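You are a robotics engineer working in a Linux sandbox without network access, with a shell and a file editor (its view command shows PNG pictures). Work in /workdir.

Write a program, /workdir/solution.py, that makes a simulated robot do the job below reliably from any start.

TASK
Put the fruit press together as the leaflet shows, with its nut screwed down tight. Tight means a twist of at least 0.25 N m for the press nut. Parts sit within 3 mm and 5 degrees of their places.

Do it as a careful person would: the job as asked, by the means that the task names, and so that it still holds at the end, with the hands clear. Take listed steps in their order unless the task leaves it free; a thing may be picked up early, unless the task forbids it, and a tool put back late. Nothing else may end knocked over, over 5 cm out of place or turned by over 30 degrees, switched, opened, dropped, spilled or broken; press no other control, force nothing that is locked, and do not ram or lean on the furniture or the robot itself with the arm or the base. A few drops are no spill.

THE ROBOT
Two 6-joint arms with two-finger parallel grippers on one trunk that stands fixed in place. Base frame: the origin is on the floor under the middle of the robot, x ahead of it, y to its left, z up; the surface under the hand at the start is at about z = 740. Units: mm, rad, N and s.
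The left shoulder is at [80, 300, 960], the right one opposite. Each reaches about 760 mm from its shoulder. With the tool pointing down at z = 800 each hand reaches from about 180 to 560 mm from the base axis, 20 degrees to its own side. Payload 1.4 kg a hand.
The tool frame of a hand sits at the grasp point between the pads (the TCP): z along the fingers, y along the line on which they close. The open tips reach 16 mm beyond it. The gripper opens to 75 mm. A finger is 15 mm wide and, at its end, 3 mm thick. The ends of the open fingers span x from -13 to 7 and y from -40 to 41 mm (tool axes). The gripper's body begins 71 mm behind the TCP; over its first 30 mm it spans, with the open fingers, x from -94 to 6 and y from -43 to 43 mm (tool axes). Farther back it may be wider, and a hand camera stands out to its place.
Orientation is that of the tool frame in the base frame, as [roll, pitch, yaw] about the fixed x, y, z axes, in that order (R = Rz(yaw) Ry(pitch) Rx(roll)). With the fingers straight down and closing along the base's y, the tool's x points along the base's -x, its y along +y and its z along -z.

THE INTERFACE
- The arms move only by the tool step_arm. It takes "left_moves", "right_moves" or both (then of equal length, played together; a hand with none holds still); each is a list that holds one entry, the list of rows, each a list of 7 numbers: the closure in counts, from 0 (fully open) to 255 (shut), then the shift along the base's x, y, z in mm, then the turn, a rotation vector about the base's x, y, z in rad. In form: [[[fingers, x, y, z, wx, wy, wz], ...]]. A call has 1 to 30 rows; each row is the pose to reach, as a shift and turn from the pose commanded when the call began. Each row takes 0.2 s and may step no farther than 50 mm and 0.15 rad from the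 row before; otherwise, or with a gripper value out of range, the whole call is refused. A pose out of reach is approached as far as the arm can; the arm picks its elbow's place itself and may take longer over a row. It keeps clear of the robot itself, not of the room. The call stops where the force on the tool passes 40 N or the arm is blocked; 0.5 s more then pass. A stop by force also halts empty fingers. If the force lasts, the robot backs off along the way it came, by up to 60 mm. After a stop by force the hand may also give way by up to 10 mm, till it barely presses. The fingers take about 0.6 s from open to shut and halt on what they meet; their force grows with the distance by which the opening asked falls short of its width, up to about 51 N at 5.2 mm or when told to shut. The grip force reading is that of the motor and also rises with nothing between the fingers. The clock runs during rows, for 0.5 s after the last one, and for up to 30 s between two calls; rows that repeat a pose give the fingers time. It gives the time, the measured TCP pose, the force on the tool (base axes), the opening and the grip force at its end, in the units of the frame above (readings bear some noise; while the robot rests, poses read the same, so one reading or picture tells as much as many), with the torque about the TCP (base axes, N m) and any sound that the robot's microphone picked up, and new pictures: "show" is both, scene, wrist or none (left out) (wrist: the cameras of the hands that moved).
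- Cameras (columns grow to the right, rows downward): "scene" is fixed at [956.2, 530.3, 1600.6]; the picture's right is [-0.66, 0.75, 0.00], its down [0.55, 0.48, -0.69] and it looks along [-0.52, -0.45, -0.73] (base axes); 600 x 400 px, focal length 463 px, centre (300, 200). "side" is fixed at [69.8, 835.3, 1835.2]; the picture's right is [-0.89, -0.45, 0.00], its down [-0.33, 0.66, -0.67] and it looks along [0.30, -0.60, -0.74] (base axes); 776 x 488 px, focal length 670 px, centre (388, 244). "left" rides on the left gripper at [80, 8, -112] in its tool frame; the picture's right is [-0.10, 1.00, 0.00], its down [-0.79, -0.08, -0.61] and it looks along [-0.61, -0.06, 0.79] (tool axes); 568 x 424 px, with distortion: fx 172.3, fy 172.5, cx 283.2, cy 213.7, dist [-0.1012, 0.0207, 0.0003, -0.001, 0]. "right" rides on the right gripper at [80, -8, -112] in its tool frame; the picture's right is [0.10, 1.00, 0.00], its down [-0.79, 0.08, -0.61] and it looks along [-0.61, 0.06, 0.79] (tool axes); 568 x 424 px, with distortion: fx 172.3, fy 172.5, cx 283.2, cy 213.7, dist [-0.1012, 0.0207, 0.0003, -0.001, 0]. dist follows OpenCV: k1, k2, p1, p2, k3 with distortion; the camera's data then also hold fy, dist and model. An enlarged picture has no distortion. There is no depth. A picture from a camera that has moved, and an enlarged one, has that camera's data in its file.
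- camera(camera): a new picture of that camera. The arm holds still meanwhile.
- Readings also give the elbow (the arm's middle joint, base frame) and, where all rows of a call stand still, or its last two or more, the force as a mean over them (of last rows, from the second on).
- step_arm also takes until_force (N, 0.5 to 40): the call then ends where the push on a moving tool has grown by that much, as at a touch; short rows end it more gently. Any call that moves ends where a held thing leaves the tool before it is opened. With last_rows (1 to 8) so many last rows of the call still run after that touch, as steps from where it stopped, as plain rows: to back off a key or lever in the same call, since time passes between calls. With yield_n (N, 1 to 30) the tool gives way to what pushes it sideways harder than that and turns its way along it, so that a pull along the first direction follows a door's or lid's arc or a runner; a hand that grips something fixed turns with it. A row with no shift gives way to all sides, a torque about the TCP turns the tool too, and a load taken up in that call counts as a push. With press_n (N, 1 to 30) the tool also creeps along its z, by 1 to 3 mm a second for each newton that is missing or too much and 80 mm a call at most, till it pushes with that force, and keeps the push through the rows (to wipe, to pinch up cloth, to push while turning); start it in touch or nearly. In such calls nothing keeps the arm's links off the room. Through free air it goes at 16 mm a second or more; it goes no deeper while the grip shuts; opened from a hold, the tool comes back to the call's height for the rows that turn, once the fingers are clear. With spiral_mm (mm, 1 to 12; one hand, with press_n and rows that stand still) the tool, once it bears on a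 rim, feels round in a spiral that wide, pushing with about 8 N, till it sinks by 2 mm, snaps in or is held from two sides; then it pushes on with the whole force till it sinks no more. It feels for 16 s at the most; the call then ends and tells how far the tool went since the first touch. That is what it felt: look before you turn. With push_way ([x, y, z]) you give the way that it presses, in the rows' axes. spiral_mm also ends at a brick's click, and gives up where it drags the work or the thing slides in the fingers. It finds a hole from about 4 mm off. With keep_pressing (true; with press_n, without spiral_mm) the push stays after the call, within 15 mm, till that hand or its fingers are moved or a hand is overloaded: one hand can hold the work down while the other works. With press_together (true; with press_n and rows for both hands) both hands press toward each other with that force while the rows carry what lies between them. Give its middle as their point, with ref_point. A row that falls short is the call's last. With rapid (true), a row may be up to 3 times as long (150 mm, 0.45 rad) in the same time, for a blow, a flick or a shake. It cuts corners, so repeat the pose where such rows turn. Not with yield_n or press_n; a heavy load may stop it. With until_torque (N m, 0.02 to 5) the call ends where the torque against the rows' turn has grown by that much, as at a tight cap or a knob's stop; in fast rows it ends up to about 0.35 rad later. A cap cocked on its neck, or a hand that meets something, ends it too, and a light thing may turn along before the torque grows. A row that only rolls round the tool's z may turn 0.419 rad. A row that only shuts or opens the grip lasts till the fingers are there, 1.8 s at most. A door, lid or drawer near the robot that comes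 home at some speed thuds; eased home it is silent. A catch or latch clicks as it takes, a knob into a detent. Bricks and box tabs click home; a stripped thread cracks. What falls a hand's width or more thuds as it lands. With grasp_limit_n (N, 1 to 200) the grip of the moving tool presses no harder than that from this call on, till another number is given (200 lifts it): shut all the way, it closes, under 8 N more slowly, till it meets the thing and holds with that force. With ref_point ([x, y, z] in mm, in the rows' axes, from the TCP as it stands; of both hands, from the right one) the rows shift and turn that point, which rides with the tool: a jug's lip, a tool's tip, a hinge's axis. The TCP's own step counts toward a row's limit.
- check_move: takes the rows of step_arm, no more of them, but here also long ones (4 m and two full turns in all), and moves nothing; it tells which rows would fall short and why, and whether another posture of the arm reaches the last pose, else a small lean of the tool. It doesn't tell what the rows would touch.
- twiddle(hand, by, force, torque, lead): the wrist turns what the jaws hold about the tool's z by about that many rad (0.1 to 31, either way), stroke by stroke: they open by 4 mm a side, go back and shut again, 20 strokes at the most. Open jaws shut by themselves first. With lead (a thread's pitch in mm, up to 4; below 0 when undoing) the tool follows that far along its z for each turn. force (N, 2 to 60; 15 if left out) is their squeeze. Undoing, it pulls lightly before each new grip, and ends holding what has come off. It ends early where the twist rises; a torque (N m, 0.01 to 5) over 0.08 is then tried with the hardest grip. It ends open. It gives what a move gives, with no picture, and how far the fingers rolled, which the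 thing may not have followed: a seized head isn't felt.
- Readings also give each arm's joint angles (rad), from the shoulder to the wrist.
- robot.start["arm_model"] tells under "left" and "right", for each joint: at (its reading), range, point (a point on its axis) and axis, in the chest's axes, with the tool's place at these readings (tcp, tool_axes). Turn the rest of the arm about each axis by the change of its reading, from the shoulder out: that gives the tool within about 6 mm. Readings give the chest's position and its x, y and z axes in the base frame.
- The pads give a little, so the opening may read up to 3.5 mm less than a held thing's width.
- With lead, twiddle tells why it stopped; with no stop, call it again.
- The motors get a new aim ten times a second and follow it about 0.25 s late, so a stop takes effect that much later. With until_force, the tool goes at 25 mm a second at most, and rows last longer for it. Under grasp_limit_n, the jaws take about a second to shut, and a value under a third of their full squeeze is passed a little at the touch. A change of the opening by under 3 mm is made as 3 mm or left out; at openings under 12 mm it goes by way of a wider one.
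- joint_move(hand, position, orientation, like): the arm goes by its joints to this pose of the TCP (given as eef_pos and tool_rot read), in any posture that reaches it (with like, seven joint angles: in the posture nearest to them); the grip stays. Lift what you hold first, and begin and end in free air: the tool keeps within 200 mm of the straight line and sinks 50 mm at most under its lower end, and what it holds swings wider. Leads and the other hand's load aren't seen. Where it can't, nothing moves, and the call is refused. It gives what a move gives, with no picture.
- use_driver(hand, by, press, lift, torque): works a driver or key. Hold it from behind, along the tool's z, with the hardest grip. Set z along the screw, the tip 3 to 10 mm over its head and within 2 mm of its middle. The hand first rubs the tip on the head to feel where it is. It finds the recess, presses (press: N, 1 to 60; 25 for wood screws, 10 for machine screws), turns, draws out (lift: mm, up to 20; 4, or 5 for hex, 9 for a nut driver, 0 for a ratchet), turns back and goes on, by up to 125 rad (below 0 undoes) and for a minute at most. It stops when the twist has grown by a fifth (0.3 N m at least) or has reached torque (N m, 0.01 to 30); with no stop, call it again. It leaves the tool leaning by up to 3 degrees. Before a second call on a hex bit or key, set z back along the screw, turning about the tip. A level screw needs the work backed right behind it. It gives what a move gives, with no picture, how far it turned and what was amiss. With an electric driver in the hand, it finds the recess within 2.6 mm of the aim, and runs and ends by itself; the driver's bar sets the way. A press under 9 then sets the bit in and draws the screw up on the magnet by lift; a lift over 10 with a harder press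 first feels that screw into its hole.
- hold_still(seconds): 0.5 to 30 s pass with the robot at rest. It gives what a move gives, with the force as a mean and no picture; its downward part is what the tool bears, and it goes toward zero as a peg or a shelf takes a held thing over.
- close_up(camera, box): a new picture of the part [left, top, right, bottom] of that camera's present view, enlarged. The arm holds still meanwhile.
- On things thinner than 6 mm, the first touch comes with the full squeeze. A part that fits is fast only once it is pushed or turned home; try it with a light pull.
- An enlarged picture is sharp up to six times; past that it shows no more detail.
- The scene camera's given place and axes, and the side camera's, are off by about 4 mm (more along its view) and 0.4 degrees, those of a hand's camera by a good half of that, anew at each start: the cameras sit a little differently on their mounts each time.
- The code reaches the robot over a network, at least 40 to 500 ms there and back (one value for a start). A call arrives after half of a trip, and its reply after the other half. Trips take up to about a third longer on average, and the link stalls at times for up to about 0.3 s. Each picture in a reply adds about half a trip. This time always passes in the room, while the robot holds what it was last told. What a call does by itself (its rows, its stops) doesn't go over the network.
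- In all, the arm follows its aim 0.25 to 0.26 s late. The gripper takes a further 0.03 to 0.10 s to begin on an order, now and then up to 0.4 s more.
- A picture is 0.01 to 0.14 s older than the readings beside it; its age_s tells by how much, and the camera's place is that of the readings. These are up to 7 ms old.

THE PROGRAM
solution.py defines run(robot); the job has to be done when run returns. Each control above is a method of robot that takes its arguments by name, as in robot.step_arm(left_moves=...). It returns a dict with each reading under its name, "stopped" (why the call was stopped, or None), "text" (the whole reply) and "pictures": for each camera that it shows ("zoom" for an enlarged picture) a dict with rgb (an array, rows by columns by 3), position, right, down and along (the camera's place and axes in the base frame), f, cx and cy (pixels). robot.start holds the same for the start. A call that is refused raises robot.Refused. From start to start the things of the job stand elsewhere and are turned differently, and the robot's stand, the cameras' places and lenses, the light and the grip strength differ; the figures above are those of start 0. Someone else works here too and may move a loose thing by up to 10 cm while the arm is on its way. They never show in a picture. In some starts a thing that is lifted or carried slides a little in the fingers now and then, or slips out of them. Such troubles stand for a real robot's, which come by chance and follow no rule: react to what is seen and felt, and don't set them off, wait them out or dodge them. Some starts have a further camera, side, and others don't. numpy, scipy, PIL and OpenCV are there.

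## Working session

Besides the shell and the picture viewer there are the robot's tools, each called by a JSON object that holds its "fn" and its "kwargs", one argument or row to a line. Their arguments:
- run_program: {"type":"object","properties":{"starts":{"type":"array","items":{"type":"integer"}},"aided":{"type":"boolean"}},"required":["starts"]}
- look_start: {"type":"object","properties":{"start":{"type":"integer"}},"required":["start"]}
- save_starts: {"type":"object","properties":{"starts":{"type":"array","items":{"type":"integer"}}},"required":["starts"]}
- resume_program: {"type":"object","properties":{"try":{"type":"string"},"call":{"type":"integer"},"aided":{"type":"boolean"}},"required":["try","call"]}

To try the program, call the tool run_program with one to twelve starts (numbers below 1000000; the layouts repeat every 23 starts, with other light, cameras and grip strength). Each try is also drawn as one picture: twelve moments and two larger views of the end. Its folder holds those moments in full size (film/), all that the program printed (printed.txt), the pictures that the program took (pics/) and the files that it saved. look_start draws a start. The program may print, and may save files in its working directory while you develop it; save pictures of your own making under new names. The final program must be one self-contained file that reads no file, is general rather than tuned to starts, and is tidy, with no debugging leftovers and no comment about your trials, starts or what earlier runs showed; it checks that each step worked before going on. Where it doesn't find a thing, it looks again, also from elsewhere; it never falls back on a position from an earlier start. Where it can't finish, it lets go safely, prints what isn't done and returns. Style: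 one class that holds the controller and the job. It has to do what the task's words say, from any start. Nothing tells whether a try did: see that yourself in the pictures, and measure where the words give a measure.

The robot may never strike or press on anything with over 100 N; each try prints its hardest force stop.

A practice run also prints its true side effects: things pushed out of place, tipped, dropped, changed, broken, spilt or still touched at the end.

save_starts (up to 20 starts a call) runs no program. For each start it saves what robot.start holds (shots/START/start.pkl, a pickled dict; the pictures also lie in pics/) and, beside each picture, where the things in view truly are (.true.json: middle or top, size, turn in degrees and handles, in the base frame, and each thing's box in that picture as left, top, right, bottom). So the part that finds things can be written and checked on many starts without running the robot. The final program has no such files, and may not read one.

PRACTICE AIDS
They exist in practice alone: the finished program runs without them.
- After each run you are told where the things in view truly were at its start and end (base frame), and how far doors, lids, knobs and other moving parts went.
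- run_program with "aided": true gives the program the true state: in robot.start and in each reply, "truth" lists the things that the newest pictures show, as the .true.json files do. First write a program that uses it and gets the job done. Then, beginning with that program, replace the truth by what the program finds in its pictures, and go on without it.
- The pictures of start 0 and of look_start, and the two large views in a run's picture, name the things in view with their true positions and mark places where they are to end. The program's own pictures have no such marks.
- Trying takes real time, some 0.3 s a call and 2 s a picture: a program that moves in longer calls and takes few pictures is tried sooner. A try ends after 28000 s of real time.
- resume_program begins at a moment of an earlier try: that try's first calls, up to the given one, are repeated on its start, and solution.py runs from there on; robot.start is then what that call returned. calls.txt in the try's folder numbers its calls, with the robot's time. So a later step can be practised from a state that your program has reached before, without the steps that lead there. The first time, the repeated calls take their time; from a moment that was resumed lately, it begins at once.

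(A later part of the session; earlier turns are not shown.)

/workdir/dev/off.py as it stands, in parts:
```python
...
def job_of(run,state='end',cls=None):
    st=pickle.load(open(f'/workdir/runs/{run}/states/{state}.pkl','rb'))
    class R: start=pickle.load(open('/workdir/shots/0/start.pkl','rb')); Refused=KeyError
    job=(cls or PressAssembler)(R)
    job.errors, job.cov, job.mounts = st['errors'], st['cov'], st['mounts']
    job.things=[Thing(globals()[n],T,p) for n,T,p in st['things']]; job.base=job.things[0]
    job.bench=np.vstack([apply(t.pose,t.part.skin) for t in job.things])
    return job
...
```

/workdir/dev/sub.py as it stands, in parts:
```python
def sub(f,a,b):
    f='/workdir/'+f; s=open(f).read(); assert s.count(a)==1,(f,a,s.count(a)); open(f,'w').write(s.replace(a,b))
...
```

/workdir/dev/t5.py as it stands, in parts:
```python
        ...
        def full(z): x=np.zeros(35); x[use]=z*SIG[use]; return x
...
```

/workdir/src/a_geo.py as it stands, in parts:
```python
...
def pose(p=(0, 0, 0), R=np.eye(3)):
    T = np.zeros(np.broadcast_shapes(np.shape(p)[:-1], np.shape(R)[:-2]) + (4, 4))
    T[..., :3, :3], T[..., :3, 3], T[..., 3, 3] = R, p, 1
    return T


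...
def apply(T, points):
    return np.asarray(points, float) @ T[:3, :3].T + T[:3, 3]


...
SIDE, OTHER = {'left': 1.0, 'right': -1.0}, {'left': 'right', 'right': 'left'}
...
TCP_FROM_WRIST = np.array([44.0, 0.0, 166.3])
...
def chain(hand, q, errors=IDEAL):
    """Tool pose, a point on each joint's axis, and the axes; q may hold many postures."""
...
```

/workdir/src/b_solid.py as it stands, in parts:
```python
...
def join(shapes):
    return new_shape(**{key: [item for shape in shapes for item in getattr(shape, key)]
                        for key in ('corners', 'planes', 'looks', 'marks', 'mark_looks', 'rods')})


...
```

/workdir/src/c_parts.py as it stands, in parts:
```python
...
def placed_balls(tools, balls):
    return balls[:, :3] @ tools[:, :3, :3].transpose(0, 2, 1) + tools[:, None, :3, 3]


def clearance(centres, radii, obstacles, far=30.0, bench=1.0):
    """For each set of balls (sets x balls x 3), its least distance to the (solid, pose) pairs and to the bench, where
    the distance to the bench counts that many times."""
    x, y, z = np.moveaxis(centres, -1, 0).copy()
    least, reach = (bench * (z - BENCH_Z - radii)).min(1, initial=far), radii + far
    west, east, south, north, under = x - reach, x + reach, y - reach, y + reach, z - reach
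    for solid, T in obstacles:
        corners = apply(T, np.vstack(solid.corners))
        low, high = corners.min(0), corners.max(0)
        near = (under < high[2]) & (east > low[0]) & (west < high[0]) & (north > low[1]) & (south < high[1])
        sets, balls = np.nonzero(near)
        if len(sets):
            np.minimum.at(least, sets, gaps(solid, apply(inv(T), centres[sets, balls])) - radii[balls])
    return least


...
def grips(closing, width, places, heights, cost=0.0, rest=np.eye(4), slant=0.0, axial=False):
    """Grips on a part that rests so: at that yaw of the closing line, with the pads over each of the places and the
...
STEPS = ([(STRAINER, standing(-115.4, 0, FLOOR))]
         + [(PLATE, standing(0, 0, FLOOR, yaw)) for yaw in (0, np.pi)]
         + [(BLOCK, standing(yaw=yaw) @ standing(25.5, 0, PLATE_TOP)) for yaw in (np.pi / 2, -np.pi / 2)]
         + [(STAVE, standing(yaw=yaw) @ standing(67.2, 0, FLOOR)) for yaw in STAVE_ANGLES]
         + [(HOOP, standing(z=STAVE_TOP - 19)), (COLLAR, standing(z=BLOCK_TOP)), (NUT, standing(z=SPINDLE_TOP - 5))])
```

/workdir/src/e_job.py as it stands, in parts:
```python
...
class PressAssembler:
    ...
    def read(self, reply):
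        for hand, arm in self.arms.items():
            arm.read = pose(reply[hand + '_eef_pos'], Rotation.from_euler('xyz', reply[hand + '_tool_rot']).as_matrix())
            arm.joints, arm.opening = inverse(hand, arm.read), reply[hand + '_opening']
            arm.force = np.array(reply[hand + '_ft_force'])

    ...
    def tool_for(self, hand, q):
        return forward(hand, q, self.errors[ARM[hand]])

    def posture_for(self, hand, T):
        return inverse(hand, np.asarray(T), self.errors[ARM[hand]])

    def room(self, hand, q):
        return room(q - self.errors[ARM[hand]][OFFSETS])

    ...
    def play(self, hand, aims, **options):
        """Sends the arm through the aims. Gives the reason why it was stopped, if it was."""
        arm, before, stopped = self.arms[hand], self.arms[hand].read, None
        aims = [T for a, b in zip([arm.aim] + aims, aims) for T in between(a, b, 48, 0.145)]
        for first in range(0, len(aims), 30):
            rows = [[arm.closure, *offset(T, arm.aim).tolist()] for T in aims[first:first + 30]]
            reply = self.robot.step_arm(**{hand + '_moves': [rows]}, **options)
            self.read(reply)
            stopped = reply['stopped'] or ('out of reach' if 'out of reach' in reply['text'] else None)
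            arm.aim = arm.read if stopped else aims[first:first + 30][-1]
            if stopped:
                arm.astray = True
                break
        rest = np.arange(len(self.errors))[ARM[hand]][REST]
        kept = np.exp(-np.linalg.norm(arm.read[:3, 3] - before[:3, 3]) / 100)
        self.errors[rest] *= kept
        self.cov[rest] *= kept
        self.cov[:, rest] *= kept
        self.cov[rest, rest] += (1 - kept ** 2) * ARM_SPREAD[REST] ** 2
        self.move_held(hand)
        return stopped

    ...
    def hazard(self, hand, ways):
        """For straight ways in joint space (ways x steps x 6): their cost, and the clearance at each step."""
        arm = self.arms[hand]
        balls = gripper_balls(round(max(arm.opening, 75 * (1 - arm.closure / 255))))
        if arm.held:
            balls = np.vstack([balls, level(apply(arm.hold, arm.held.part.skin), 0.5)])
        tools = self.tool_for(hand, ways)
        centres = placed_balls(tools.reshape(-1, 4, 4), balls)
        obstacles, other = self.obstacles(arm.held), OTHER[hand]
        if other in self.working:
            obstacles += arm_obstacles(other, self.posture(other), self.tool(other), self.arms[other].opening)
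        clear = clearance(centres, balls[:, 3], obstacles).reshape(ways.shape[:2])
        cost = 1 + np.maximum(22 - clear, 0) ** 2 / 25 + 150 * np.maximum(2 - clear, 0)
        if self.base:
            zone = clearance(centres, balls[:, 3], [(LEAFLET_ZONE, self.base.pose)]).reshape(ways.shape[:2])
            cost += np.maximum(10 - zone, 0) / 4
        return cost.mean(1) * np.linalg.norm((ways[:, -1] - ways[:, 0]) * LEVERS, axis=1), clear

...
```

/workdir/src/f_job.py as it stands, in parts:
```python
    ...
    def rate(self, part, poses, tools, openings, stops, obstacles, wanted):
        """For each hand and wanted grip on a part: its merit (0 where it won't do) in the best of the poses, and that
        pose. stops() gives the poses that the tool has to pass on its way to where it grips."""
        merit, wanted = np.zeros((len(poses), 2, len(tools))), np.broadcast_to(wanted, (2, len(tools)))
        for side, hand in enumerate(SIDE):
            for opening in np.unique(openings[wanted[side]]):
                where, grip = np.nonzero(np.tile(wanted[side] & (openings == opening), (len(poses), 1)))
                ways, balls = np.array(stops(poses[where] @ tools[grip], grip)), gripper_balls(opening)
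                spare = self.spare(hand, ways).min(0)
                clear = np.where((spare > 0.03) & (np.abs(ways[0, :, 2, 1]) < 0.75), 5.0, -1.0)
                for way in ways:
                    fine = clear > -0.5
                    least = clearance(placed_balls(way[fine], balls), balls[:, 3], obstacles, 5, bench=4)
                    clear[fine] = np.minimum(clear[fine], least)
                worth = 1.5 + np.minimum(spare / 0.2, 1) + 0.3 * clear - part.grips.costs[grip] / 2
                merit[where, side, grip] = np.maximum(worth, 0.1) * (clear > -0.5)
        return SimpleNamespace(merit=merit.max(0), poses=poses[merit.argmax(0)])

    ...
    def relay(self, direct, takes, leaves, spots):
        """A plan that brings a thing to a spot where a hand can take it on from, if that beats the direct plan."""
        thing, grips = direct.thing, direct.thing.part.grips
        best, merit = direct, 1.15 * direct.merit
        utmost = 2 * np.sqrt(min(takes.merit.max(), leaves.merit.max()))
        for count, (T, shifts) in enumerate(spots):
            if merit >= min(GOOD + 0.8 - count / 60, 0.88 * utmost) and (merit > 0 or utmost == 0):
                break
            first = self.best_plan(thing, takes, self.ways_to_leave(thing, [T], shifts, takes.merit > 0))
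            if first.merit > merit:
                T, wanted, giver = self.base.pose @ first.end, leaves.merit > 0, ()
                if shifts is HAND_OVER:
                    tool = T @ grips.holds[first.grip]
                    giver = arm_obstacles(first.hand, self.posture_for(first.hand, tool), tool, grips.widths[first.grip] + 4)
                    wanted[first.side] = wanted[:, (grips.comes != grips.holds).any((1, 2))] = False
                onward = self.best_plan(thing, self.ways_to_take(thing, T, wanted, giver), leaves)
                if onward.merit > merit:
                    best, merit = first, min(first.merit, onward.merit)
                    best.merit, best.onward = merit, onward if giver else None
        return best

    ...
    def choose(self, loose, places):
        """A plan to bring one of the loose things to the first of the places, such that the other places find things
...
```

```bash
cd /workdir; cat dev/wrap.py dev/chaos.py dev/topple.py dev/res.sh dev/build.sh; cat /tmp/x1.py; cat dev/mc.py; cat dev/off.py; cat dev/sub.py
```

```text
# ======================================================================== dev wrapper
import pickle, time, traceback, os, sys
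np.set_printoptions(precision=2, suppress=True, linewidth=200)
_D = SimpleNamespace(log=None, t0=time.time(), clock=0, n=0, depth=0, job=None, truth=[], quiet=0, rec=None, last=None)
_NAMES = {id(v.shape): k for k, v in list(globals().items()) if hasattr(v, 'shape') and hasattr(v, 'skin')}


def say(*a):
    print('%6.1f %5.0f ' % (_D.clock, time.time() - _D.t0) + ' ' * _D.depth, *a, file=_D.log, flush=True)


def _p(T):
    return '[%.1f %.1f %.1f y%.1f t%.1f]' % (*T[:3, 3], np.degrees(yaw_of(T)), np.degrees(tilt_of(T)))


def _x(x):
    return '[%.1f %.1f %.1f | %.1f %.1f %.1f]' % (*x[:3], *np.degrees(x[3:]))


def _s(a):
    if isinstance(a, np.ndarray) and a.shape == (4, 4): return _p(a)
    if isinstance(a, np.ndarray): return str(a.ravel()) if a.size < 7 else '<%s>' % (a.shape,)
    if hasattr(a, 'merit') and hasattr(a, 'come'): return '{%s %s merit %.2f w%d/%d lean %.0f pad %s %s -> %s%s}' % (a.thing.part.name, a.hand, a.merit, a.thing.part.grips.widths[a.grip], a.thing.part.grips.spans[a.grip], np.degrees(np.arctan2(-a.come[2, 0], -a.come[2, 2])), apply(a.come, PAD).round(), _p(a.start), _p(a.end), (' NUDGE' if a.nudge else '') if a.final else ' RELAY' if not a.onward else ' HANDOVER')
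    if hasattr(a, 'merit'): return 'ways'
    if hasattr(a, 'part'): return a.part.name + _p(a.pose)
    if hasattr(a, 'skin'): return a.name
    if hasattr(a, 'rgb'): return 'v%d' % a.number
    if isinstance(a, (list, tuple)): return '(' + ' '.join(map(_s, a[:6])) + ')'
    if isinstance(a, (float, np.floating)): return '%.2f' % a
    if isinstance(a, (str, int, bool, np.bool_, type(None))): return str(a)
    if isinstance(a, SimpleNamespace) and not hasattr(a, 'planes'): return '{' + ' '.join(k + '=' + _s(v) for k, v in vars(a).items()) + '}'
    return '.'


class _Robot:
    def __init__(s, robot): s.robot, s.start, s.Refused, s.calls = robot, robot.start, robot.Refused, 0

    def __getattr__(s, name):
        def call(**kw):
            r = getattr(s.robot, name)(**kw); s.calls += 1
            _D.clock = r.get('clock', _D.clock); _D.last = r
            if r.get('truth'): _D.truth = r['truth']
            extra = [l for l in r['text'].split('\n') if not l.strip().startswith(('stops so far', 'left_', 'right_', 'clock', 'chest', 'truth', 'left joints', 'right joints'))]
            if name != 'close_up' and (r.get('stopped') or any(extra)): say('ROBOT', name, r.get('stopped'), extra)
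            return r
        return call


def _draw(view, shape, T, others, text):
    im = (255 * (view.rgb / 255) ** 0.7).astype(np.uint8)
    E = visible_edges(view, shape, T, others)
    if len(E.uv):
        for uv, w, g in zip(E.uv, E.way, nearest_peaks(*edge_peaks(view, E, 4), np.zeros(len(E.uv)), 1.2)[1]):
            t = w[::-1] * [1, -1]
            cv2.line(im, tuple(np.rint((uv - t) * 16).astype(int)), tuple(np.rint((uv + t) * 16).astype(int)), (0, 255, 255) if g > .4 else (255, 0, 255), 1, cv2.LINE_AA, 4)
    cv2.putText(im, text, (3, 30), 0, .5, (255, 255, 0))
    return im[..., ::-1]


_TRUTH = {'STAVE': 'oak stave', 'PLATE': 'half plate', 'BLOCK': 'press block', 'HOOP': 'steel hoop', 'COLLAR': 'thrust collar'}


def _truth(name, T):
    near = [t for t in _D.truth if t['name'] == _TRUTH.get(name)]
    if not near: return ''
    c = apply(T, {'STAVE': [0, 0, 50], 'PLATE': [29.5, 0, 21], 'BLOCK': [0, 0, 33], 'HOOP': [0, 0, 11.5], 'COLLAR': [0, 0, 8]}[name])
    t = min(near, key=lambda t: np.linalg.norm(c - t['centre']))
    return 'TRUE-EST %s yaw %s tilt %s' % (np.array(t['centre']) - c, t['yaw'], t['tilt'])


_fit = fit


def fit(views, shape, prior, cov, others, *a, **kw):
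    f = _fit(views, shape, prior, cov, others, *a, **kw)
    if not _D.quiet:
        name = _NAMES.get(id(shape), 'shape%d' % len(shape.looks))
        say('fit', name, _s(views), 'sup %.2f n %d' % (f.support, f.count), _x(offset(f.pose, prior)), _p(f.pose), _truth(name, f.pose))
        for v in views: cv2.imwrite('fits/%03d_%s.jpg' % (v.number, name), _draw(v, shape, f.pose, others, '%s %.2f' % (name, f.support)))
        pickle.dump(('fit', name, [(v.number, v.camera) for v in views], prior, cov, [(_NAMES.get(id(s)), T) for s, T in others], f.pose, f.support), _D.rec); _D.rec.flush()
    return f


def _wrap(name, quiet=False, result=True):
    if not hasattr(PressAssembler, name): return
    inner = getattr(PressAssembler, name)

    def outer(self, *a, **kw):
        say(name, *map(_s, a), *(k + '=' + _s(v) for k, v in kw.items())); _D.depth += 1; _D.quiet += quiet
        try: r = inner(self, *a, **kw)
        except RuntimeError as e:
            if not hasattr(e, 'said'): say('TROUBLE', e); e.said = True
            raise
        finally: _D.depth -= 1; _D.quiet -= quiet
        if r is not None and result: say(' ->', _s(r))
        return r
    setattr(PressAssembler, name, outer)


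_look, _follow = PressAssembler.look, PressAssembler.follow


def _dev_look(self, camera, points):
    v = _look(self, camera, points); _D.n += 1; v.number = _D.n
    pic = dict(_D.last['pictures']['zoom']); pic['rgb'] = cv2.imencode('.png', pic['rgb'])[1]
    pickle.dump(('view', v.number, camera, pic, v.camera, {h: (a.opening, self.tool(h)) for h, a in self.arms.items()}), _D.rec); _D.rec.flush()
    return v


def _dev_follow(self, hand, postures, *a, **kw):
    q0 = self.posture(hand)
    try: return _follow(self, hand, postures, *a, **kw)
    finally:
        arm = self.arms[hand]; T = self.tool_for(hand, postures[-1]); pt = arm.hold[:3, 3] if arm.held else PAD
        say('.', 'call', self.robot.calls, hand[0], len(postures), 'miss', apply(self.tool(hand), pt) - apply(T, pt), 'F', arm.force, 'open %.1f' % arm.opening)
        pickle.dump(('move', hand, q0, np.array(postures), self.posture(hand), inverse(hand, arm.aim), arm.joints, arm.force, _D.last[hand + '_moment'], self.load(hand), kw), _D.rec)


PressAssembler.look, PressAssembler.follow = _dev_look, _dev_follow
for _n in 'park calibrate learn_fingers survey travel do_step choose take put examine_hold lower jiggle leave hunt free_hands audit drag unload tighten strain crank choose_crank'.split(): _wrap(_n)
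_wrap('find', quiet=True); _wrap('find_base', quiet=True)
_make_out = PressAssembler.make_out


def _dev_make_out(self, thing, views, places, guesses):
    pickle.dump(('make_out', self.things.index(thing), [(v.number, v.camera) for v in views], places, guesses, _state(self), [t.lost for t in self.things]), _D.rec); _D.rec.flush()
    _D.quiet += 1
    try: r = _make_out(self, thing, views, places, guesses)
    finally: _D.quiet -= 1
    say('make_out', thing.part.name, _s(views), r, _p(thing.pose), 'truth', [(t['centre'], t['yaw'], t['tilt']) for t in _D.truth if t['name'] == _TRUTH.get(_NAMES[id(thing.part.shape)]) and (thing.part is not STAVE or t['tilt'] > 3)])
    if r: fit(views, self.with_contents(thing).shape, thing.pose, doubt(1, 1, 0.01, 0.01), self.shapes(thing, *self.contents(thing)), False)
    return r


PressAssembler.make_out = _dev_make_out


def _state(job):
    return dict(errors=job.errors, cov=job.cov, mounts=job.mounts, working=job.working, bias={h: a.bias for h, a in job.arms.items()},
                aim={h: a.aim for h, a in job.arms.items()}, closure={h: a.closure for h, a in job.arms.items()}, calls=job.robot.calls, bench=job.bench,
                things=[(_NAMES[id(t.part.shape)], t.pose, t.placed) for t in job.things],
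                held={h: ([t is a.held for t in job.things].index(True), a.hold, a.width) for h, a in job.arms.items() if a.held})


def _restore(job, st):
    job.errors, job.cov, job.mounts, job.working = st['errors'], st['cov'], st['mounts'], st['working']
    if not isinstance(job.working, set): job.working = {job.working} - {None}
    job.things = [Thing(globals()[n], T, p) for n, T, p in st['things']]; job.base = job.things[0]
    for h, a in job.arms.items(): a.bias, a.aim, a.closure, a.astray = st['bias'][h], st['aim'][h], st['closure'][h], False
    if job.cov[33, 33] > 1e-3:
        for h in SIDE:
            r = np.arange(69)[ARM[h]][REST]; job.errors[r] = 0; job.cov[r] = 0; job.cov[:, r] = 0; job.cov[r, r] = ARM_SPREAD[REST] ** 2
    job.robot.calls = st['calls']; job.bench = st['bench']
    for h, (i, hold, width) in st.get('held', {}).items(): job.arms[h].held, job.arms[h].hold, job.arms[h].first_hold, job.arms[h].width = job.things[i], hold, hold, width


def mark(job, name):
    pickle.dump(_state(job), open('states/%s.pkl' % name, 'wb')); say('=== MARK', name, 'after call', job.robot.calls)


if hasattr(PressAssembler, 'do_step'):
    _do_step = PressAssembler.do_step

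    def _dev_step(self, number):
        pickle.dump(_state(self), open('states/%02d.pkl' % number, 'wb')); say('=== STEP', number, 'after call', self.robot.calls)
        return _do_step(self, number)
    PressAssembler.do_step = _dev_step


def _main(job):
    job.assemble()


def run(robot):
    _D.log = open('log.txt', 'w'); _D.rec = open('rec.pkl', 'wb'); _D.t0 = time.time()
    for d in ('fits', 'states'): os.makedirs(d, exist_ok=True)
    if 'scene' not in robot.start['pictures'] or 'left' not in robot.start['pictures']:
        robot.start['pictures'].update(pickle.load(open(_FROM + '/states/pictures.pkl', 'rb')))
    pickle.dump({k: v for k, v in robot.start['pictures'].items() if k != 'zoom'}, open('states/pictures.pkl', 'wb'))
    _D.job = job = PressAssembler(_Robot(robot)); _D.last = robot.start
    try: _main(job)
    except Exception: say(traceback.format_exc()); print(traceback.format_exc()[-300:])
    pickle.dump(_state(job), open('states/end.pkl', 'wb')); say('END cpu %.0f' % time.process_time())


# ======================================================================== chaos (practice only)
_C = SimpleNamespace(rng=None, rows=None, slip=0.5, slide=0.25, move=0.2, done=set(), only=None)


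def _chaos_step_arm(s, **kw):
    call = _Robot.__getattr__(s, 'step_arm')
    hand = 'left' if 'left_moves' in kw else 'right'
    rows, arm = kw[hand + '_moves'][0], _D.job.arms[hand]
    if _C.rows is None or not arm.held: return call(**kw)
    if _C.rows >= len(rows):
        _C.rows -= len(rows); return call(**kw)
    k, _C.rows = _C.rows, None
    wide = int(np.clip(255 * (1 - (arm.opening + 14) / 75), 0, 255))
    rows = rows[:k] + [[wide] + r[1:] for r in rows[k:k + 2]]
    rows = (rows + [rows[-1]])[:30]
    call(**{hand + '_moves': [rows]})
    r = dict(call(**{hand + '_moves': [[[255, 0, 0, 0, 0, 0, 0]] * 2]}))
    _D.job.read(r)
    say('CHAOS slip', arm.held.part.name, 'at', _p(_D.job.tool(hand) @ arm.hold), 'local', apply(inv(_D.job.base.pose), (_D.job.tool(hand) @ arm.hold)[:3, 3]), 'open', arm.opening)
    r['stopped'] = 'the held thing left the tool'
    return r


_Robot.step_arm = _chaos_step_arm
_c_take, _c_lower, _c_step, _c_leave = PressAssembler.take, PressAssembler.lower, PressAssembler.do_step, PressAssembler.leave


def _chaos_take(self, plan):
    _C.rows = None
    _c_take(self, plan)
    arm = self.arms[plan.hand]
    if plan.thing not in _C.done and not plan.nudge and (_C.only is None or plan.thing.part.name in _C.only):
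        _C.done.add(plan.thing); x = _C.rng.random()
        if x < _C.slip * (0.6 if plan.thing.part is STAVE else 1.3): _C.rows = int(_C.rng.integers(1, 27))
        elif _C.rng.random() < _C.slide:
            d = _C.rng.uniform(-1, 1, 6) * [4, 0, 4, 0, 0.1, 0]
            arm.hold = arm.first_hold = pose(PAD) @ twist(np.eye(4), d) @ pose(-PAD) @ arm.hold
            say('CHAOS slide', _x(d))


def _chaos_lower(self, *a):
    _C.rows = None
    return _c_lower(self, *a)


def _chaos_leave(self, *a):
    _C.rows = None
    return _c_leave(self, *a)


def _chaos_step(self, number):
    part, place = STEPS[number]
    if _C.rng is None: _C.rng = np.random.default_rng(int(self.mounts['scene'][0, 3] * 10 + self.mounts['scene'][1, 3] * 1000) % 100000 + globals().get('_SEED', 0))
    loose = [t for t in self.things if t.part is part and not t.placed]
    if _C.rng.random() < _C.move * (0.15 if part is STAVE else 1):
        t = loose[_C.rng.integers(len(loose))]
        t = ([s for s, _, inside in self.slots(part) if inside is t] or [t])[0]
        for _ in range(50):
            T = twist(t.pose, np.r_[about(2, _C.rng.uniform(0, 7))[:, 0] * _C.rng.uniform(20, 100), 0, 0, _C.rng.uniform(-0.4, 0.4)])
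            if clearance(apply(T, t.part.skin)[None] + UP, np.zeros(len(t.part.skin)), self.obstacles(t, *self.contents(t)), bench=100)[0] > 25:
                say('CHAOS move', t.part.name, _p(t.pose), '->', _p(T)); self.relocate(t, T); break
    try: _c_step(self, number)
    except self.troubles as e:
        say('CHAOS FAILED', number, part.name, e); print('CHAOS FAILED', number, part.name, e)
        bad = max(loose, key=lambda t: (len(t.failures), t.lost))
        bad.placed = True
        for t in self.things: t.lost = False
        with suppress(*self.troubles): self.free_hand()
        if part is not STAVE and part is not STRAINER and part is not HOOP: raise


PressAssembler.take, PressAssembler.lower, PressAssembler.do_step, PressAssembler.leave = _chaos_take, _chaos_lower, _chaos_step, _chaos_leave
PressAssembler.tighten = lambda self, nut: None


def upset(job, thing, rest, yaw=None):
    """Lays a thing into one of its fallen rests, by whatever plan does it."""
    takes = job.ways_to_take(thing, thing.pose)
    spots = job.free_spots(thing, [thing.part.rests[rest]], 12)
    leaves = job.ways_to_leave(thing, spots, SET_DOWN)
    plan = job.best_plan(thing, takes, leaves)
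    say('UPSET direct merit', plan.merit)
    if plan.merit < GOOD: plan = job.relay(plan, takes, leaves, job.air_spots(thing))
    say('UPSET', _s(plan), _s(plan.onward))
    if plan.merit == 0: raise RuntimeError('no way to upset')
    job.carry_out(plan)
    thing.failures += (plan,)
#!/bin/bash
# res.sh RUN STEP LAST [extra]: build a solution that resumes RUN at STEP and goes on till LAST; prints the call to resume at
cat > /tmp/res.py <<X


_FROM = '/workdir/runs/$1'


def _main(job):
    _restore(job, pickle.load(open('/workdir/runs/$1/states/' + '$2'.zfill(2) + '.pkl', 'rb')))
    for number in range(${FROM:-$2}, $3 + 1): job.do_step(number) if number < 18 else [job.park(h) for h in list(job.working)]
    _after(job)


def _after(job): pass
X
/workdir/dev/build.sh /tmp/res.py $4
python -c "
import pickle;print('call',pickle.load(open('/workdir/runs/$1/states/'+'$2'.zfill(2)+'.pkl','rb'))['calls'])"
#!/bin/bash
# build.sh [final | extra files...]
cd /workdir
if [ "$1" = final ]; then cat src/*.py > solution.py; else cat src/*.py dev/wrap.py "$@" > solution.py; fi
python -c "
import ast;ast.parse(open('solution.py').read())" && wc -l solution.py


def _after(job):
    for part, rest, step in ((PLATE, 2, 2), (BLOCK, 2, 3)):
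        thing = min([t for t in job.things if t.part is part and not t.placed], key=lambda t: t.pose[0, 3])
        upset(job, thing, rest)
        mark(job, 'upset%d' % step)
        job.do_step(step)
exec(open('/workdir/dev/off.py').read())
RUNS=['028_start56','028_start58','028_start59','028_start60','028_start61','028_start34','028_start51','028_start48','026_start1','026_start8']
def chain_of(job,thing,place):
    moves=[]
    for _ in range(6):
        plan=job.plan_for(thing,job.ways_to_take(thing,thing.pose),place)
        if plan.merit==0: return moves+['notake' if job.ways_to_take(thing,thing.pose).merit.max()==0 else 'noway','X']
        moves.append('%s%.1f%s'%(plan.hand[0],plan.merit,'H' if plan.onward else ''))
        plan=plan.onward or plan
        if plan.final: return moves
        thing.pose=job.base.pose@plan.end
    return moves+['X']
def trial(rng,name,rest,spread,yawspread):
    part=globals()[name]
    while True:
        step=rng.choice([i for i,(p,_) in enumerate(STEPS) if p is part]); run=rng.choice(RUNS)
        job=job_of(run,'%02d'%step); loose=[t for t in job.things if t.part is part and not t.placed]
        thing=loose[rng.integers(len(loose))]; a=apply(thing.pose,part.middle)
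        c=a+(job.base.pose[:3,3]-a)*(rng.random() if rng.random()<0.3 else 0)+rng.normal(size=3)*spread
        T=standing(c[0],c[1],BENCH_Z,yaw_of(thing.pose)+np.pi*rng.integers(2)+rng.normal()*yawspread)@part.rests[rest]
        if clearance(apply(T,part.skin)[None]+UP,np.zeros(len(part.skin)),job.obstacles(thing),bench=100)[0]>1 and np.linalg.norm((c-job.base.pose[:3,3])[:2])>115: break
    thing.pose=T; t=time.time(); moves=chain_of(job,thing,STEPS[step][1])
    return run[4:],c[:2].round(),round(np.degrees(yaw_of(T))),moves,round(time.time()-t,1)
if __name__=='__main__':
    for spec in sys.argv[2:]:
        name,rest=spec.split(':'); rng=np.random.default_rng(1)
        res=[trial(rng,name,int(rest),50,0.6) for _ in range(int(sys.argv[1]))]
        print(spec,'ok %d/%d'%(sum(r[3][-1]!='X' for r in res),len(res)),'hand %d'%sum('H' in ''.join(r[3]) for r in res),'moves %.1f'%np.mean([len(r[3]) for r in res]),'time %.1f max %.1f'%(np.mean([r[4] for r in res]),max(r[4] for r in res)),flush=True)
        if os.environ.get('V'):
            for r in res:
                if r[3][-1]=='X': print('   ',*r)
import os
os.environ['OMP_NUM_THREADS']=os.environ['OPENBLAS_NUM_THREADS']='1'
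import pickle, time, sys, json, glob
from PIL import Image
open('/tmp/all.py','w').write(''.join(open(f).read() for f in sorted(glob.glob('/workdir/src/*.py'))))
for _f in ('/tmp/all.py','/workdir/dev/tools.py'): exec(compile(open(_f).read(),_f,'exec'))
cv2.setNumThreads(1)
np.set_printoptions(precision=2,suppress=True,linewidth=190,legacy='1.25')
def records(run):
    with open(f'/workdir/runs/{run}/rec.pkl','rb') as f:
        while True:
            try: yield pickle.load(f)
            except Exception: return
def views_of(run,want=None):
    V={}
    for r in records(run):
        if r[0]=='view' and (want is None or r[1] in want):
            _,n,name,pic,cam,arms=r; pic['rgb']=cv2.imdecode(pic['rgb'],1); v=new_view(pic); v.name=name; v.camera=cam; v.number=n; v.arms=arms; v.raw=pic['rgb']
            v.screens.append((TRUNK,pose(BENCH_Z*UP)))
            for h,(o,T) in arms.items():
                v.screens.append((gripper_shape(round(o)),T))
                if h!=name: v.screens.append((arm_shape(h,inverse(h,T)),np.eye(4)))
            V[n]=v
    return V
def job_of(run,state='end',cls=None):
    st=pickle.load(open(f'/workdir/runs/{run}/states/{state}.pkl','rb'))
    class R: start=pickle.load(open('/workdir/shots/0/start.pkl','rb')); Refused=KeyError
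    job=(cls or PressAssembler)(R)
    job.errors, job.cov, job.mounts = st['errors'], st['cov'], st['mounts']
    job.things=[Thing(globals()[n],T,p) for n,T,p in st['things']]; job.base=job.things[0]
    job.bench=np.vstack([apply(t.pose,t.part.skin) for t in job.things])
    return job
def P(T): return '[%.1f %.1f %.1f y%.1f t%.1f]' % (*T[:3, 3], np.degrees(yaw_of(T)), np.degrees(tilt_of(T)))
def X(x): return '[%.1f %.1f %.1f | %.1f %.1f %.1f]' % (*x[:3], *np.degrees(x[3:]))
def sub(f,a,b):
    f='/workdir/'+f; s=open(f).read(); assert s.count(a)==1,(f,a,s.count(a)); open(f,'w').write(s.replace(a,b))
def cut(f,a,b,new):
    "replace from the start of a up to (not including) b"
    f='/workdir/'+f; s=open(f).read(); assert s.count(a)==1,(f,a,s.count(a)); i=s.index(a); j=s.index(b,i+1) if b else len(s); open(f,'w').write(s[:i]+new+s[j:])
```

```bash
cd /workdir; cut -c1-230 runs/029_start58/log.txt | grep -v "^.\{14,22\}\. call" | head -120
```

```text
   0.0     0  UPSET direct merit 0.0
   0.0     1  UPSET {half plate right merit 3.38 w34/48 lean 10 pad [33.  0. 33.] [349.8 -244.8 740.0 y-5.5 t0.0] -> [-54.7 239.4 173.5 y169.0 t66.3] HANDOVER} {half plate left merit 3.38 w52/66 lean -125 pad [ 29. -17.   8.] [468
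   0.0     1  take {half plate right merit 3.38 w34/48 lean 10 pad [33.  0. 33.] [349.8 -244.8 740.0 y-5.5 t0.0] -> [-54.7 239.4 173.5 y169.0 t66.3] HANDOVER}
   0.0     1   travel right [383.0 -244.4 821.9 y84.5 t170.0]
 153.4     9   fit PLATE (v1) sup 0.82 n 218 [0.6 -0.6 -0.6 | -0.8 0.3 0.4] [350.4 -245.4 739.4 y-5.0 t0.9] TRUE-EST [-2.93  2.69  0.69] yaw -95.0 tilt 0
 159.2    16  travel right [425.6 155.9 914.0 y-46.7 t104.7]
 169.5    36  take {half plate left merit 3.38 w52/66 lean -125 pad [ 29. -17.   8.] [468.8 187.6 913.5 y168.9 t66.3] -> [-143.5 -195.9 42.0 y30.1 t180.0] RELAY}
 169.5    36   travel left [432.1 238.6 939.0 y-137.2 t115.7]
 173.9    47   fit PLATE (v2) sup 0.62 n 96 [-5.4 -6.3 -10.7 | -0.6 1.1 -0.6] [462.2 182.2 899.7 y169.2 t64.6] TRUE-EST [0.71 3.22 4.57] yaw 117.0 tilt 64
 178.8    56   leave right axial=True
 182.4    61   park right
 188.7    71  put {half plate left merit 3.38 w52/66 lean -125 pad [ 29. -17.   8.] [468.8 187.6 913.5 y168.9 t66.3] -> [-143.5 -195.9 42.0 y30.1 t180.0] RELAY}
 188.7    71   travel left [391.6 -211.1 804.1 y120.0 t124.9]
 197.2    83   examine_hold left True
 197.2    85    fit PLATE (v3) sup 0.70 n 52 [-0.6 1.1 1.1 | 0.3 -0.1 0.1] [375.6 -245.6 808.0 y29.8 t179.7] TRUE-EST [-3.22  3.86 -2.05] yaw 118.0 tilt 180
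 197.2    85    fit PLATE (v3) sup 0.72 n 51 [-0.8 1.4 1.2 | 0.1 -0.1 -0.0] [375.5 -245.3 808.1 y29.7 t179.8] TRUE-EST [-3.08  3.66 -2.14] yaw 118.0 tilt 180
 197.2    85    fit PLATE (v3) sup 0.72 n 51 [-0.8 1.4 1.2 | 0.1 -0.1 -0.0] [375.4 -245.3 808.1 y29.6 t179.8] TRUE-EST [-3.06  3.63 -2.16] yaw 118.0 tilt 180
 202.0    95   leave left
 205.4   101  === MARK upset2 after call 101
 205.4   101  === STEP 2 after call 101
 205.4   101  do_step 2
 205.4   101   choose (half plate[379.2 -247.6 782.0 y30.0 t180.0]) ([0.0 0.0 45.0 y180.0 t0.0])
 205.4   104    -> {half plate right merit 3.23 w52/66 lean 150 pad [ 29. -17.  11.] [379.2 -247.6 782.0 y30.0 t180.0] -> [-96.4 241.8 140.8 y111.4 t53.7] HANDOVER}
 205.4   104   take {half plate right merit 3.23 w52/66 lean 150 pad [ 29. -17.  11.] [379.2 -247.6 782.0 y30.0 t180.0] -> [-96.4 241.8 140.8 y111.4 t53.7] HANDOVER}
 205.4   104    travel right [397.2 -220.8 819.9 y120.0 t150.0]
 205.4   104     park left
 221.3   127    fit PLATE (v4) sup 0.82 n 86 [-0.8 0.0 -0.2 | 0.3 0.1 -1.7] [378.3 -247.6 781.8 y28.3 t179.7] TRUE-EST [-1.26  2.51  0.13] yaw 118.0 tilt 180
 226.8   135   travel right [428.0 220.6 891.1 y84.2 t76.8]
 242.1   172   take {half plate left merit 3.69 w24/38 lean 70 pad [33.  0. 35.] [427.1 190.1 880.8 y111.3 t53.7] -> [0.0 0.0 45.0 y180.0 t0.0]}
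 242.1   172    travel left [442.2 248.0 953.9 y156.0 t137.1]
 246.2   179    fit PLATE (v5) sup 0.57 n 77 [-2.6 -0.1 -6.0 | 0.1 0.1 -0.7] [423.2 192.7 873.3 y110.4 t54.0] TRUE-EST [-0.54 -0.66  1.69] yaw 50.0 tilt 53
 250.6   188    leave right axial=True
 254.1   195     ROBOT step_arm None ['the right forearm leant on something, up to 6 N']
 254.1   195    park right
 263.1   213     ROBOT step_arm stopped in row 30 (right hand): the arm was blocked (hand on the other arm); the commanded pose is now the measured one ['stopped in row 30 (right hand): the arm was blocked (hand on the other arm);
 263.1   213     TROUBLE the right arm was stopped: stopped in row 30 (right hand): the arm was blocked (hand on the other arm); the commanded pose is now the measured one
 263.1   213   free_hands
 267.1   221    unload {half plate left merit 3.69 w24/38 lean 70 pad [33.  0. 35.] [427.1 190.1 880.8 y111.3 t53.7] -> [0.0 0.0 45.0 y180.0 t0.0]}
 267.1   221     put {half plate left merit 3.69 w24/38 lean 70 pad [33.  0. 35.] [535.3 346.8 737.0 y-90.0 t90.0] -> [11.5 398.8 -3.0 y-89.9 t90.0] RELAY}
 267.1   221      travel left [535.3 381.8 802.8 y-90.0 t159.8]
 267.1   221       park right
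 287.7   258      examine_hold left True
 287.7   259       fit PLATE (v6) sup 0.74 n 112 [0.2 0.8 -0.6 | -0.2 0.1 0.0] [580.7 317.2 775.0 y-118.5 t77.7] TRUE-EST [-10.17   1.4   -1.23] yaw 170.0 tilt 78
 287.7   260       fit PLATE (v6) sup 0.74 n 112 [0.2 0.8 -0.6 | -0.2 0.1 0.0] [580.8 317.2 775.0 y-118.5 t77.7] TRUE-EST [-10.17   1.39  -1.19] yaw 170.0 tilt 78
 287.7   260       fit PLATE (v6) sup 0.74 n 112 [0.2 0.8 -0.6 | -0.2 0.1 0.0] [580.8 317.2 775.0 y-118.5 t77.7] TRUE-EST [-10.17   1.39  -1.18] yaw 170.0 tilt 78
 288.9   261      ROBOT step_arm None ["left hand out of reach, approached as far as the arm can: row 1 (row 1: the arm can't take that pose from this posture; short by 10.0 mm and 0.035 rad)"]
 288.9   261      TROUBLE the left arm was stopped: out of reach
 288.9   261   free_hands
 290.8   265    unload {half plate left merit 3.69 w24/38 lean 70 pad [33.  0. 35.] [535.3 346.8 737.0 y-90.0 t90.0] -> [11.5 398.8 -3.0 y-89.9 t90.0] RELAY}
 290.8   266     put {half plate left merit 3.69 w24/38 lean 70 pad [33.  0. 35.] [500.5 354.1 737.0 y-90.0 t90.0] -> [-23.4 406.0 -3.0 y-89.9 t90.0] RELAY}
 290.8   266      travel left [500.4 388.3 803.7 y-90.0 t160.0]
 296.2   276      examine_hold left True
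 296.2   278       fit PLATE (v7) sup 0.77 n 114 [-0.2 0.6 -0.8 | -0.4 0.2 -0.1] [498.2 355.2 760.3 y-46.3 t89.8] TRUE-EST [1.57 0.93 4.15] yaw -180.0 tilt 89
 296.2   278       fit PLATE (v7) sup 0.77 n 114 [-0.2 0.6 -0.8 | -0.4 0.2 -0.1] [498.2 355.2 760.2 y-45.4 t89.8] TRUE-EST [1.57 0.93 4.19] yaw -180.0 tilt 89
 296.2   278       fit PLATE (v7) sup 0.77 n 114 [-0.2 0.6 -0.8 | -0.4 0.2 -0.1] [498.2 355.2 760.2 y-46.3 t89.8] TRUE-EST [1.57 0.93 4.2 ] yaw -180.0 tilt 89
 300.2   284      leave left
 303.4   289   choose (half plate[500.5 354.1 737.0 y-90.0 t90.0]) ([0.0 0.0 45.0 y180.0 t0.0])
 303.4   289    -> {half plate left merit 3.85 w24/38 lean 55 pad [27.  0. 36.] [500.5 354.1 737.0 y-90.0 t90.0] -> [0.0 0.0 45.0 y180.0 t0.0]}
 303.4   289   take {half plate left merit 3.85 w24/38 lean 55 pad [27.  0. 36.] [500.5 354.1 737.0 y-90.0 t90.0] -> [0.0 0.0 45.0 y180.0 t0.0]}
 303.4   289    travel left [500.5 393.6 812.5 y-90.0 t145.0]
 306.0   293    fit PLATE (v8) sup 0.73 n 149 [0.3 1.3 -5.7 | 0.4 0.8 -0.2] [500.7 355.3 731.3 y-25.2 t89.6] TRUE-EST [2.78 0.85 6.05] yaw -180.0 tilt 90
 313.6   308   put {half plate left merit 3.85 w24/38 lean 55 pad [27.  0. 36.] [500.5 354.1 737.0 y-90.0 t90.0] -> [0.0 0.0 45.0 y180.0 t0.0]}
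 313.6   308    travel left [475.3 -51.9 864.8 y179.9 t124.9]
 323.9   324    examine_hold left True
 323.9   325     fit BASE (v9) sup 0.76 n 1021 [-0.0 0.0 -0.1 | 0.0 -0.0 -0.0] [523.0 -51.9 739.9 y-0.1 t0.0] 
 323.9   327     fit BASE (v10) sup 0.66 n 759 [-1.7 1.1 1.2 | -0.0 0.2 0.3] [521.3 -50.9 741.2 y0.1 t0.2] 
 323.9   327     fit PLATE (v9 v10) sup 0.68 n 344 [-0.5 -0.1 -1.1 | 0.1 -0.1 -0.1] [510.5 -47.9 819.9 y179.7 t1.0] TRUE-EST [-2.08  2.08  0.92] yaw 90.0 tilt 1
 323.9   327     fit PLATE (v9 v10) sup 0.67 n 344 [-0.5 -0.1 -1.1 | 0.1 -0.1 -0.1] [510.5 -47.9 819.9 y179.7 t1.0] TRUE-EST [-2.07  2.08  0.92] yaw 90.0 tilt 1
 323.9   327     fit PLATE (v9 v10) sup 0.68 n 344 [-0.5 -0.0 -1.1 | 0.1 -0.1 -0.1] [510.4 -47.9 819.9 y179.7 t1.0] TRUE-EST [-2.06  2.07  0.92] yaw 90.0 tilt 1
 327.6   334    lower left [522.6 -52.4 785.0 y179.9 t0.0] 25.00
 328.8   335     jiggle left [487.5 -52.3 841.2 y-179.7 t125.1] 3 3
 337.2   349     -> True
 337.2   349    leave left
 340.3   355    fit BASE (v11) sup 0.73 n 1233 [-0.0 0.1 -0.0 | 0.0 0.0 -0.0] [522.6 -52.4 740.0 y-0.1 t0.0] 
 340.3   356    fit BASE (v12) sup 0.61 n 964 [0.7 0.6 1.4 | -0.0 -0.2 0.3] [523.4 -51.9 741.4 y0.2 t0.2] 
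 340.3   357    fit PLATE (v11 v12) sup 0.75 n 345 [0.5 0.1 -0.4 | -0.0 -0.2 -0.1] [523.1 -52.7 784.6 y179.8 t0.3] TRUE-EST [-2.54  2.57  0.55] yaw 90.0 tilt 0
 340.3   357  UPSET direct merit 0.0
 340.3   358  UPSET {block left merit 0.00 w24/38 lean -50 pad [  0. -34.  50.] [647.1 -341.6 740.0 y87.5 t0.0] -> [124.9 -286.7 12.0 y90.1 t90.0] RELAY} None
 340.3   358  Traceback (most recent call last):
  File "solution.py", line 2090, in run
    try: _main(job)
         ~~~~~^^^^^
  File "solution.py", line 2101, in _main
    _after(job)
    ~~~~~~^^^^^
  File "solution.py", line 2124, in _after
    upset(job, thing, rest)
    ~~~~~^^^^^^^^^^^^^^^^^^
  File "solution.py", line 2116, in upset
    if plan.merit == 0: raise RuntimeError('no way to upset')
                        ^^^^^^^^^^^^^^^^^^^^^^^^^^^^^^^^^^^^^
RuntimeError: no way to upset

 340.3   358  END cpu 19
```

```bash
cd /workdir; cp -r src src_ctx9; cat > /tmp/pl.py <<'X'
# plan all steps offline for the known layouts
exec(open('/workdir/dev/off.py').read())
RUNS={}
for d in sorted(glob.glob('/workdir/runs/02[2-9]_start*')+glob.glob('/workdir/runs/03*_start*')):
    if os.path.exists(d+'/states/00.pkl'): RUNS[int(d.split('start')[1])%23]=os.path.basename(d)
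for lay,run in sorted(RUNS.items()):
    if len(sys.argv)>1 and str(lay) not in sys.argv[1:]: continue
    job=job_of(run,'00'); out=[]; t=time.time()
    for n,(part,place) in enumerate(STEPS):
        s=''
        for _ in range(4):
            loose=[x for x in job.things if x.part is part and not x.placed]
            try: plan=job.choose(loose,[p for o,p in STEPS[n:] if o is part])
            except RuntimeError: s+='X'; break
            s+='%s%.1f'%(plan.hand[0],plan.merit); job.working={plan.hand}
            plan.thing.pose=job.base.pose@plan.end
            if plan.final: plan.thing.placed=True; break
        out.append(s)
    print('%2d'%lay,' '.join(out),'%.0fs'%(time.time()-t),flush=True)
X
cp /tmp/pl.py dev/pl.py; time python dev/pl.py > /tmp/pl_before.txt; cat /tmp/pl_before.txt
```

```text
 1 l3.7 r2.8 r4.0r4.0 r3.9 r3.9 l3.7 r3.9 l3.9 r3.9 r4.1 l4.0 r3.8 r3.9 l3.8 l4.1 l3.9 l4.0 l4.0 11s
 2 l3.7 l2.6 r3.8r4.0 r3.8 r3.8 l3.6 r3.3 l3.9 r3.9 r4.1 r3.9 l3.5 l3.7 r3.9 l4.0 l3.9 l3.9 l4.0 7s
 3 l3.7 l3.0 r3.9r4.0 r3.9 r3.7 l3.8 r3.9 l3.9 r3.9 r4.1 r4.1 r3.9 l3.6 l4.0 l4.1 l3.9 l4.1 l4.1 9s
 4 l3.7 r2.7 r3.0 r3.9 r3.7 l3.7 r3.9 l3.9 r3.9 r4.1 r4.1 r3.9 l3.6 l4.0 l4.1 l3.9 l4.0 l4.0 8s
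 5 l3.6 l3.0 l4.0 l3.9 l2.8 l4.1 l4.1 l4.1 l4.1 l4.1 l4.1 l3.9 l3.7 l3.7 l3.2 l4.0 l4.1 l4.1 9s
 6 l3.7 l2.6 r2.9 r3.1 r3.0 r3.7 r3.8 l3.9 r3.9 r4.1 l3.9 r3.7 l3.5 r3.7 l3.9 l3.7 l4.0 l4.0 7s
 7 l3.7 l2.6 r2.8 r3.6 r3.0 r3.6 r3.7 l3.9 r3.9 r4.1 l3.9 r3.7 l3.5 l3.2 l4.0 l3.7 l4.0 l4.0 6s
 8 r3.7 r2.9 r2.9 r3.9 r3.1 r3.8 r4.0 r4.0 r4.1 r4.1 r4.1 r3.9 r3.2 r3.9 l3.8 l3.8 r4.0 r4.1 9s
 9 l3.7 r2.9 r2.9 r3.9 r3.9 r3.8 r4.0 l3.9 r3.9 r4.1 r4.1 r3.9 l3.6 l3.9 l4.1 l3.9 l4.0 l4.0 10s
10 l3.7 l2.7 r2.9 r3.9 r3.9 l3.8 r3.9 l3.9 r3.9 r4.1 r4.1 r3.9 l3.6 l4.1 l4.1 l3.9 l4.1 l4.1 10s
11 l2.4 l4.1 l2.7 l3.9 l3.1l3.9 l4.1 l4.1 l4.1 l4.1 l4.1 l4.0 l3.9 l2.7 l3.2 l3.2 l4.0 l4.1 l4.1 10s
12 l3.7 r2.6 r2.9 r3.9 r3.9 l3.8 r3.8 l3.9 r3.9 r4.1 l4.0 r3.7 r3.9 l4.0 l4.1 l4.0 l4.1 l4.1 9s
13 l3.7 l2.6 r2.7 r3.9 r3.9 l3.8 r3.8 l3.9 r3.9 r4.1 l4.0 r3.7 r3.9 l4.0 l4.1 l3.8 l4.1 l4.1 9s
14 l3.7 l2.6 r3.9r4.0 r3.9 r3.9 l3.6 r3.6 l3.9 r3.9 r4.1 l4.0 l3.7 r3.6 r4.1 l4.0 l3.9 l4.1 l4.1 9s
15 l3.7 r2.5 r4.0r4.0 r3.9 r3.8 l3.8 r3.9 l3.9 r3.9 r4.1 r4.1 r3.9 l3.6 l4.1 l4.1 l3.9 l4.1 l4.1 11s
real	2m16.175s
user	2m13.137s
sys	0m2.637s
```

```bash
cd /workdir; cat > /tmp/ed.py <<'X'
exec(open('/workdir/dev/sub.py').read())
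sub('src/c_parts.py', '''def clearance(centres''', '''def arm_balls(hand, q, tools, balls):
    """For many postures: the centres of the balls on the tool and of some that fill the forearm, and their radii."""
    points = chain(hand, q)[1]
    forearm = np.linspace(points[:, 2], points[:, 3], 6, axis=1)
    return np.hstack([placed_balls(tools, balls), forearm]), np.r_[balls[:, 3], np.full(6, 40.0)]


def clearance(centres''')
sub('src/e_job.py', '''        tools = self.tool_for(hand, ways)
        centres = placed_balls(tools.reshape(-1, 4, 4), balls)
''', '''        postures = ways.reshape(-1, 6)
        balls = arm_balls(hand, postures, self.tool_for(hand, postures), balls)
''')
sub('src/e_job.py', "clear = clearance(centres, balls[:, 3], obstacles).reshape", "clear = clearance(*balls, obstacles).reshape")
sub('src/e_job.py', "zone = clearance(centres, balls[:, 3], [(LEAF", "zone = clearance(*balls, [(LEAF")
sub('src/e_job.py', '''            arm.aim = arm.read if stopped else aims[first:first + 30][-1]
            if stopped:
                arm.astray = True
                break
''', '''            arm.aim = aims[first:first + 30][-1]
            if stopped:
                for reset in self.arms.values() if reply['stopped'] else [arm]:
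                    reset.aim, reset.astray = reset.read, True
                break
''')
sub('src/f_job.py', '''                spare = self.spare(hand, ways).min(0)
                clear = np.where((spare > 0.03) & (np.abs(ways[0, :, 2, 1]) < 0.75), 5.0, -1.0)
                for way in ways:
                    fine = clear > -0.5
                    least = clearance(placed_balls(way[fine], balls), balls[:, 3], obstacles, 5, bench=4)
''', '''                postures, rise = self.posture_for(hand, ways), ways[0, :, 2]
                spare = self.room(hand, postures).min(0)
                clear = np.where((spare > 0.03) & (np.abs(rise[:, 1]) < 0.75) & (rise[:, 2] < -0.1), 5.0, -1.0)
                for q, way in zip(postures, ways):
                    fine = clear > -0.5
                    least = clearance(*arm_balls(hand, q[fine], way[fine], balls), obstacles, 5, bench=4)
''')
sub('src/f_job.py', '''                if onward.merit > merit:
''', '''                wrists = [SIDE[hand] * apply(grip, -TCP_FROM_WRIST)[1] for hand, grip in (
                    (first.hand, T @ grips.holds[first.grip]), (onward.hand, onward.start @ onward.come))]
                if onward.merit > merit and (not giver or sum(wrists) > 120):
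''')
X
python /tmp/ed.py; (python dev/pl.py > /tmp/pl_after.txt &  V=1 python dev/mc.py 20 BLOCK:1 BLOCK:2 STAVE:1 PLATE:1 PLATE:2 COLLAR:1 NUT:1 NUT:2; wait); diff <(sed 's/ [0-9]*s$//' /tmp/pl_before.txt) <(sed 's/ [0-9]*s$//' /tmp/pl_after.txt)
```

```text
BLOCK:1 ok 20/20 hand 5 moves 1.8 time 0.7 max 1.3
BLOCK:2 ok 11/20 hand 9 moves 1.6 time 1.2 max 2.6
    start34 [534. 299.] -172 ['notake', 'X'] 2.6
    start60 [ 683. -244.] 86 ['notake', 'X'] 0.7
    start58 [ 671. -297.] 84 ['notake', 'X'] 0.9
    start58 [ 641. -308.] 101 ['notake', 'X'] 0.8
    start48 [ 640. -372.] -149 ['notake', 'X'] 0.7
    start59 [ 617. -390.] -101 ['notake', 'X'] 0.7
    start34 [762. 269.] 175 ['notake', 'X'] 0.6
    start60 [ 666. -191.] 22 ['notake', 'X'] 0.6
    start60 [ 755. -229.] -84 ['notake', 'X'] 0.7
STAVE:1 ok 16/20 hand 4 moves 1.6 time 0.5 max 2.1
    start34 [627.  39.] -72 ['notake', 'X'] 0.5
    start1 [ 432. -273.] -85 ['notake', 'X'] 0.3
    start34 [713. 204.] -77 ['notake', 'X'] 0.6
    start60 [ 603. -149.] -50 ['notake', 'X'] 0.5
PLATE:1 ok 20/20 hand 1 moves 1.8 time 0.8 max 1.5
PLATE:2 ok 20/20 hand 20 moves 1.1 time 2.0 max 5.0
COLLAR:1 ok 19/20 hand 19 moves 1.1 time 2.2 max 8.4
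    start56 [408. -10.] -14 ['notake', 'X'] 2.9
NUT:1 ok 16/20 hand 15 moves 1.2 time 2.7 max 9.2
    start34 [ 81. 506.] -3 ['noway', 'X'] 9.2
    start34 [306. 357.] 124 ['noway', 'X'] 7.5
    start34 [152. 529.] 164 ['noway', 'X'] 9.2
    start34 [ 79. 577.] 125 ['noway', 'X'] 7.1
NUT:2 ok 19/20 hand 1 moves 1.9 time 0.6 max 2.0
    start34 [306. 357.] 124 ['notake', 'X'] 2.0
11c11
< 11 l2.4 l4.1 l2.7 l3.9 l3.1l3.9 l4.1 l4.1 l4.1 l4.1 l4.1 l4.0 l3.9 l2.7 l3.2 l3.2 l4.0 l4.1 l4.1
---
> 11 l2.4 l4.1 l2.7 l3.9 l3.1l3.9 l4.1 l4.1 l4.1 l4.1 l4.1 l4.0 l3.9 l2.7 l3.1 l3.2 l4.0 l4.1 l4.1
```

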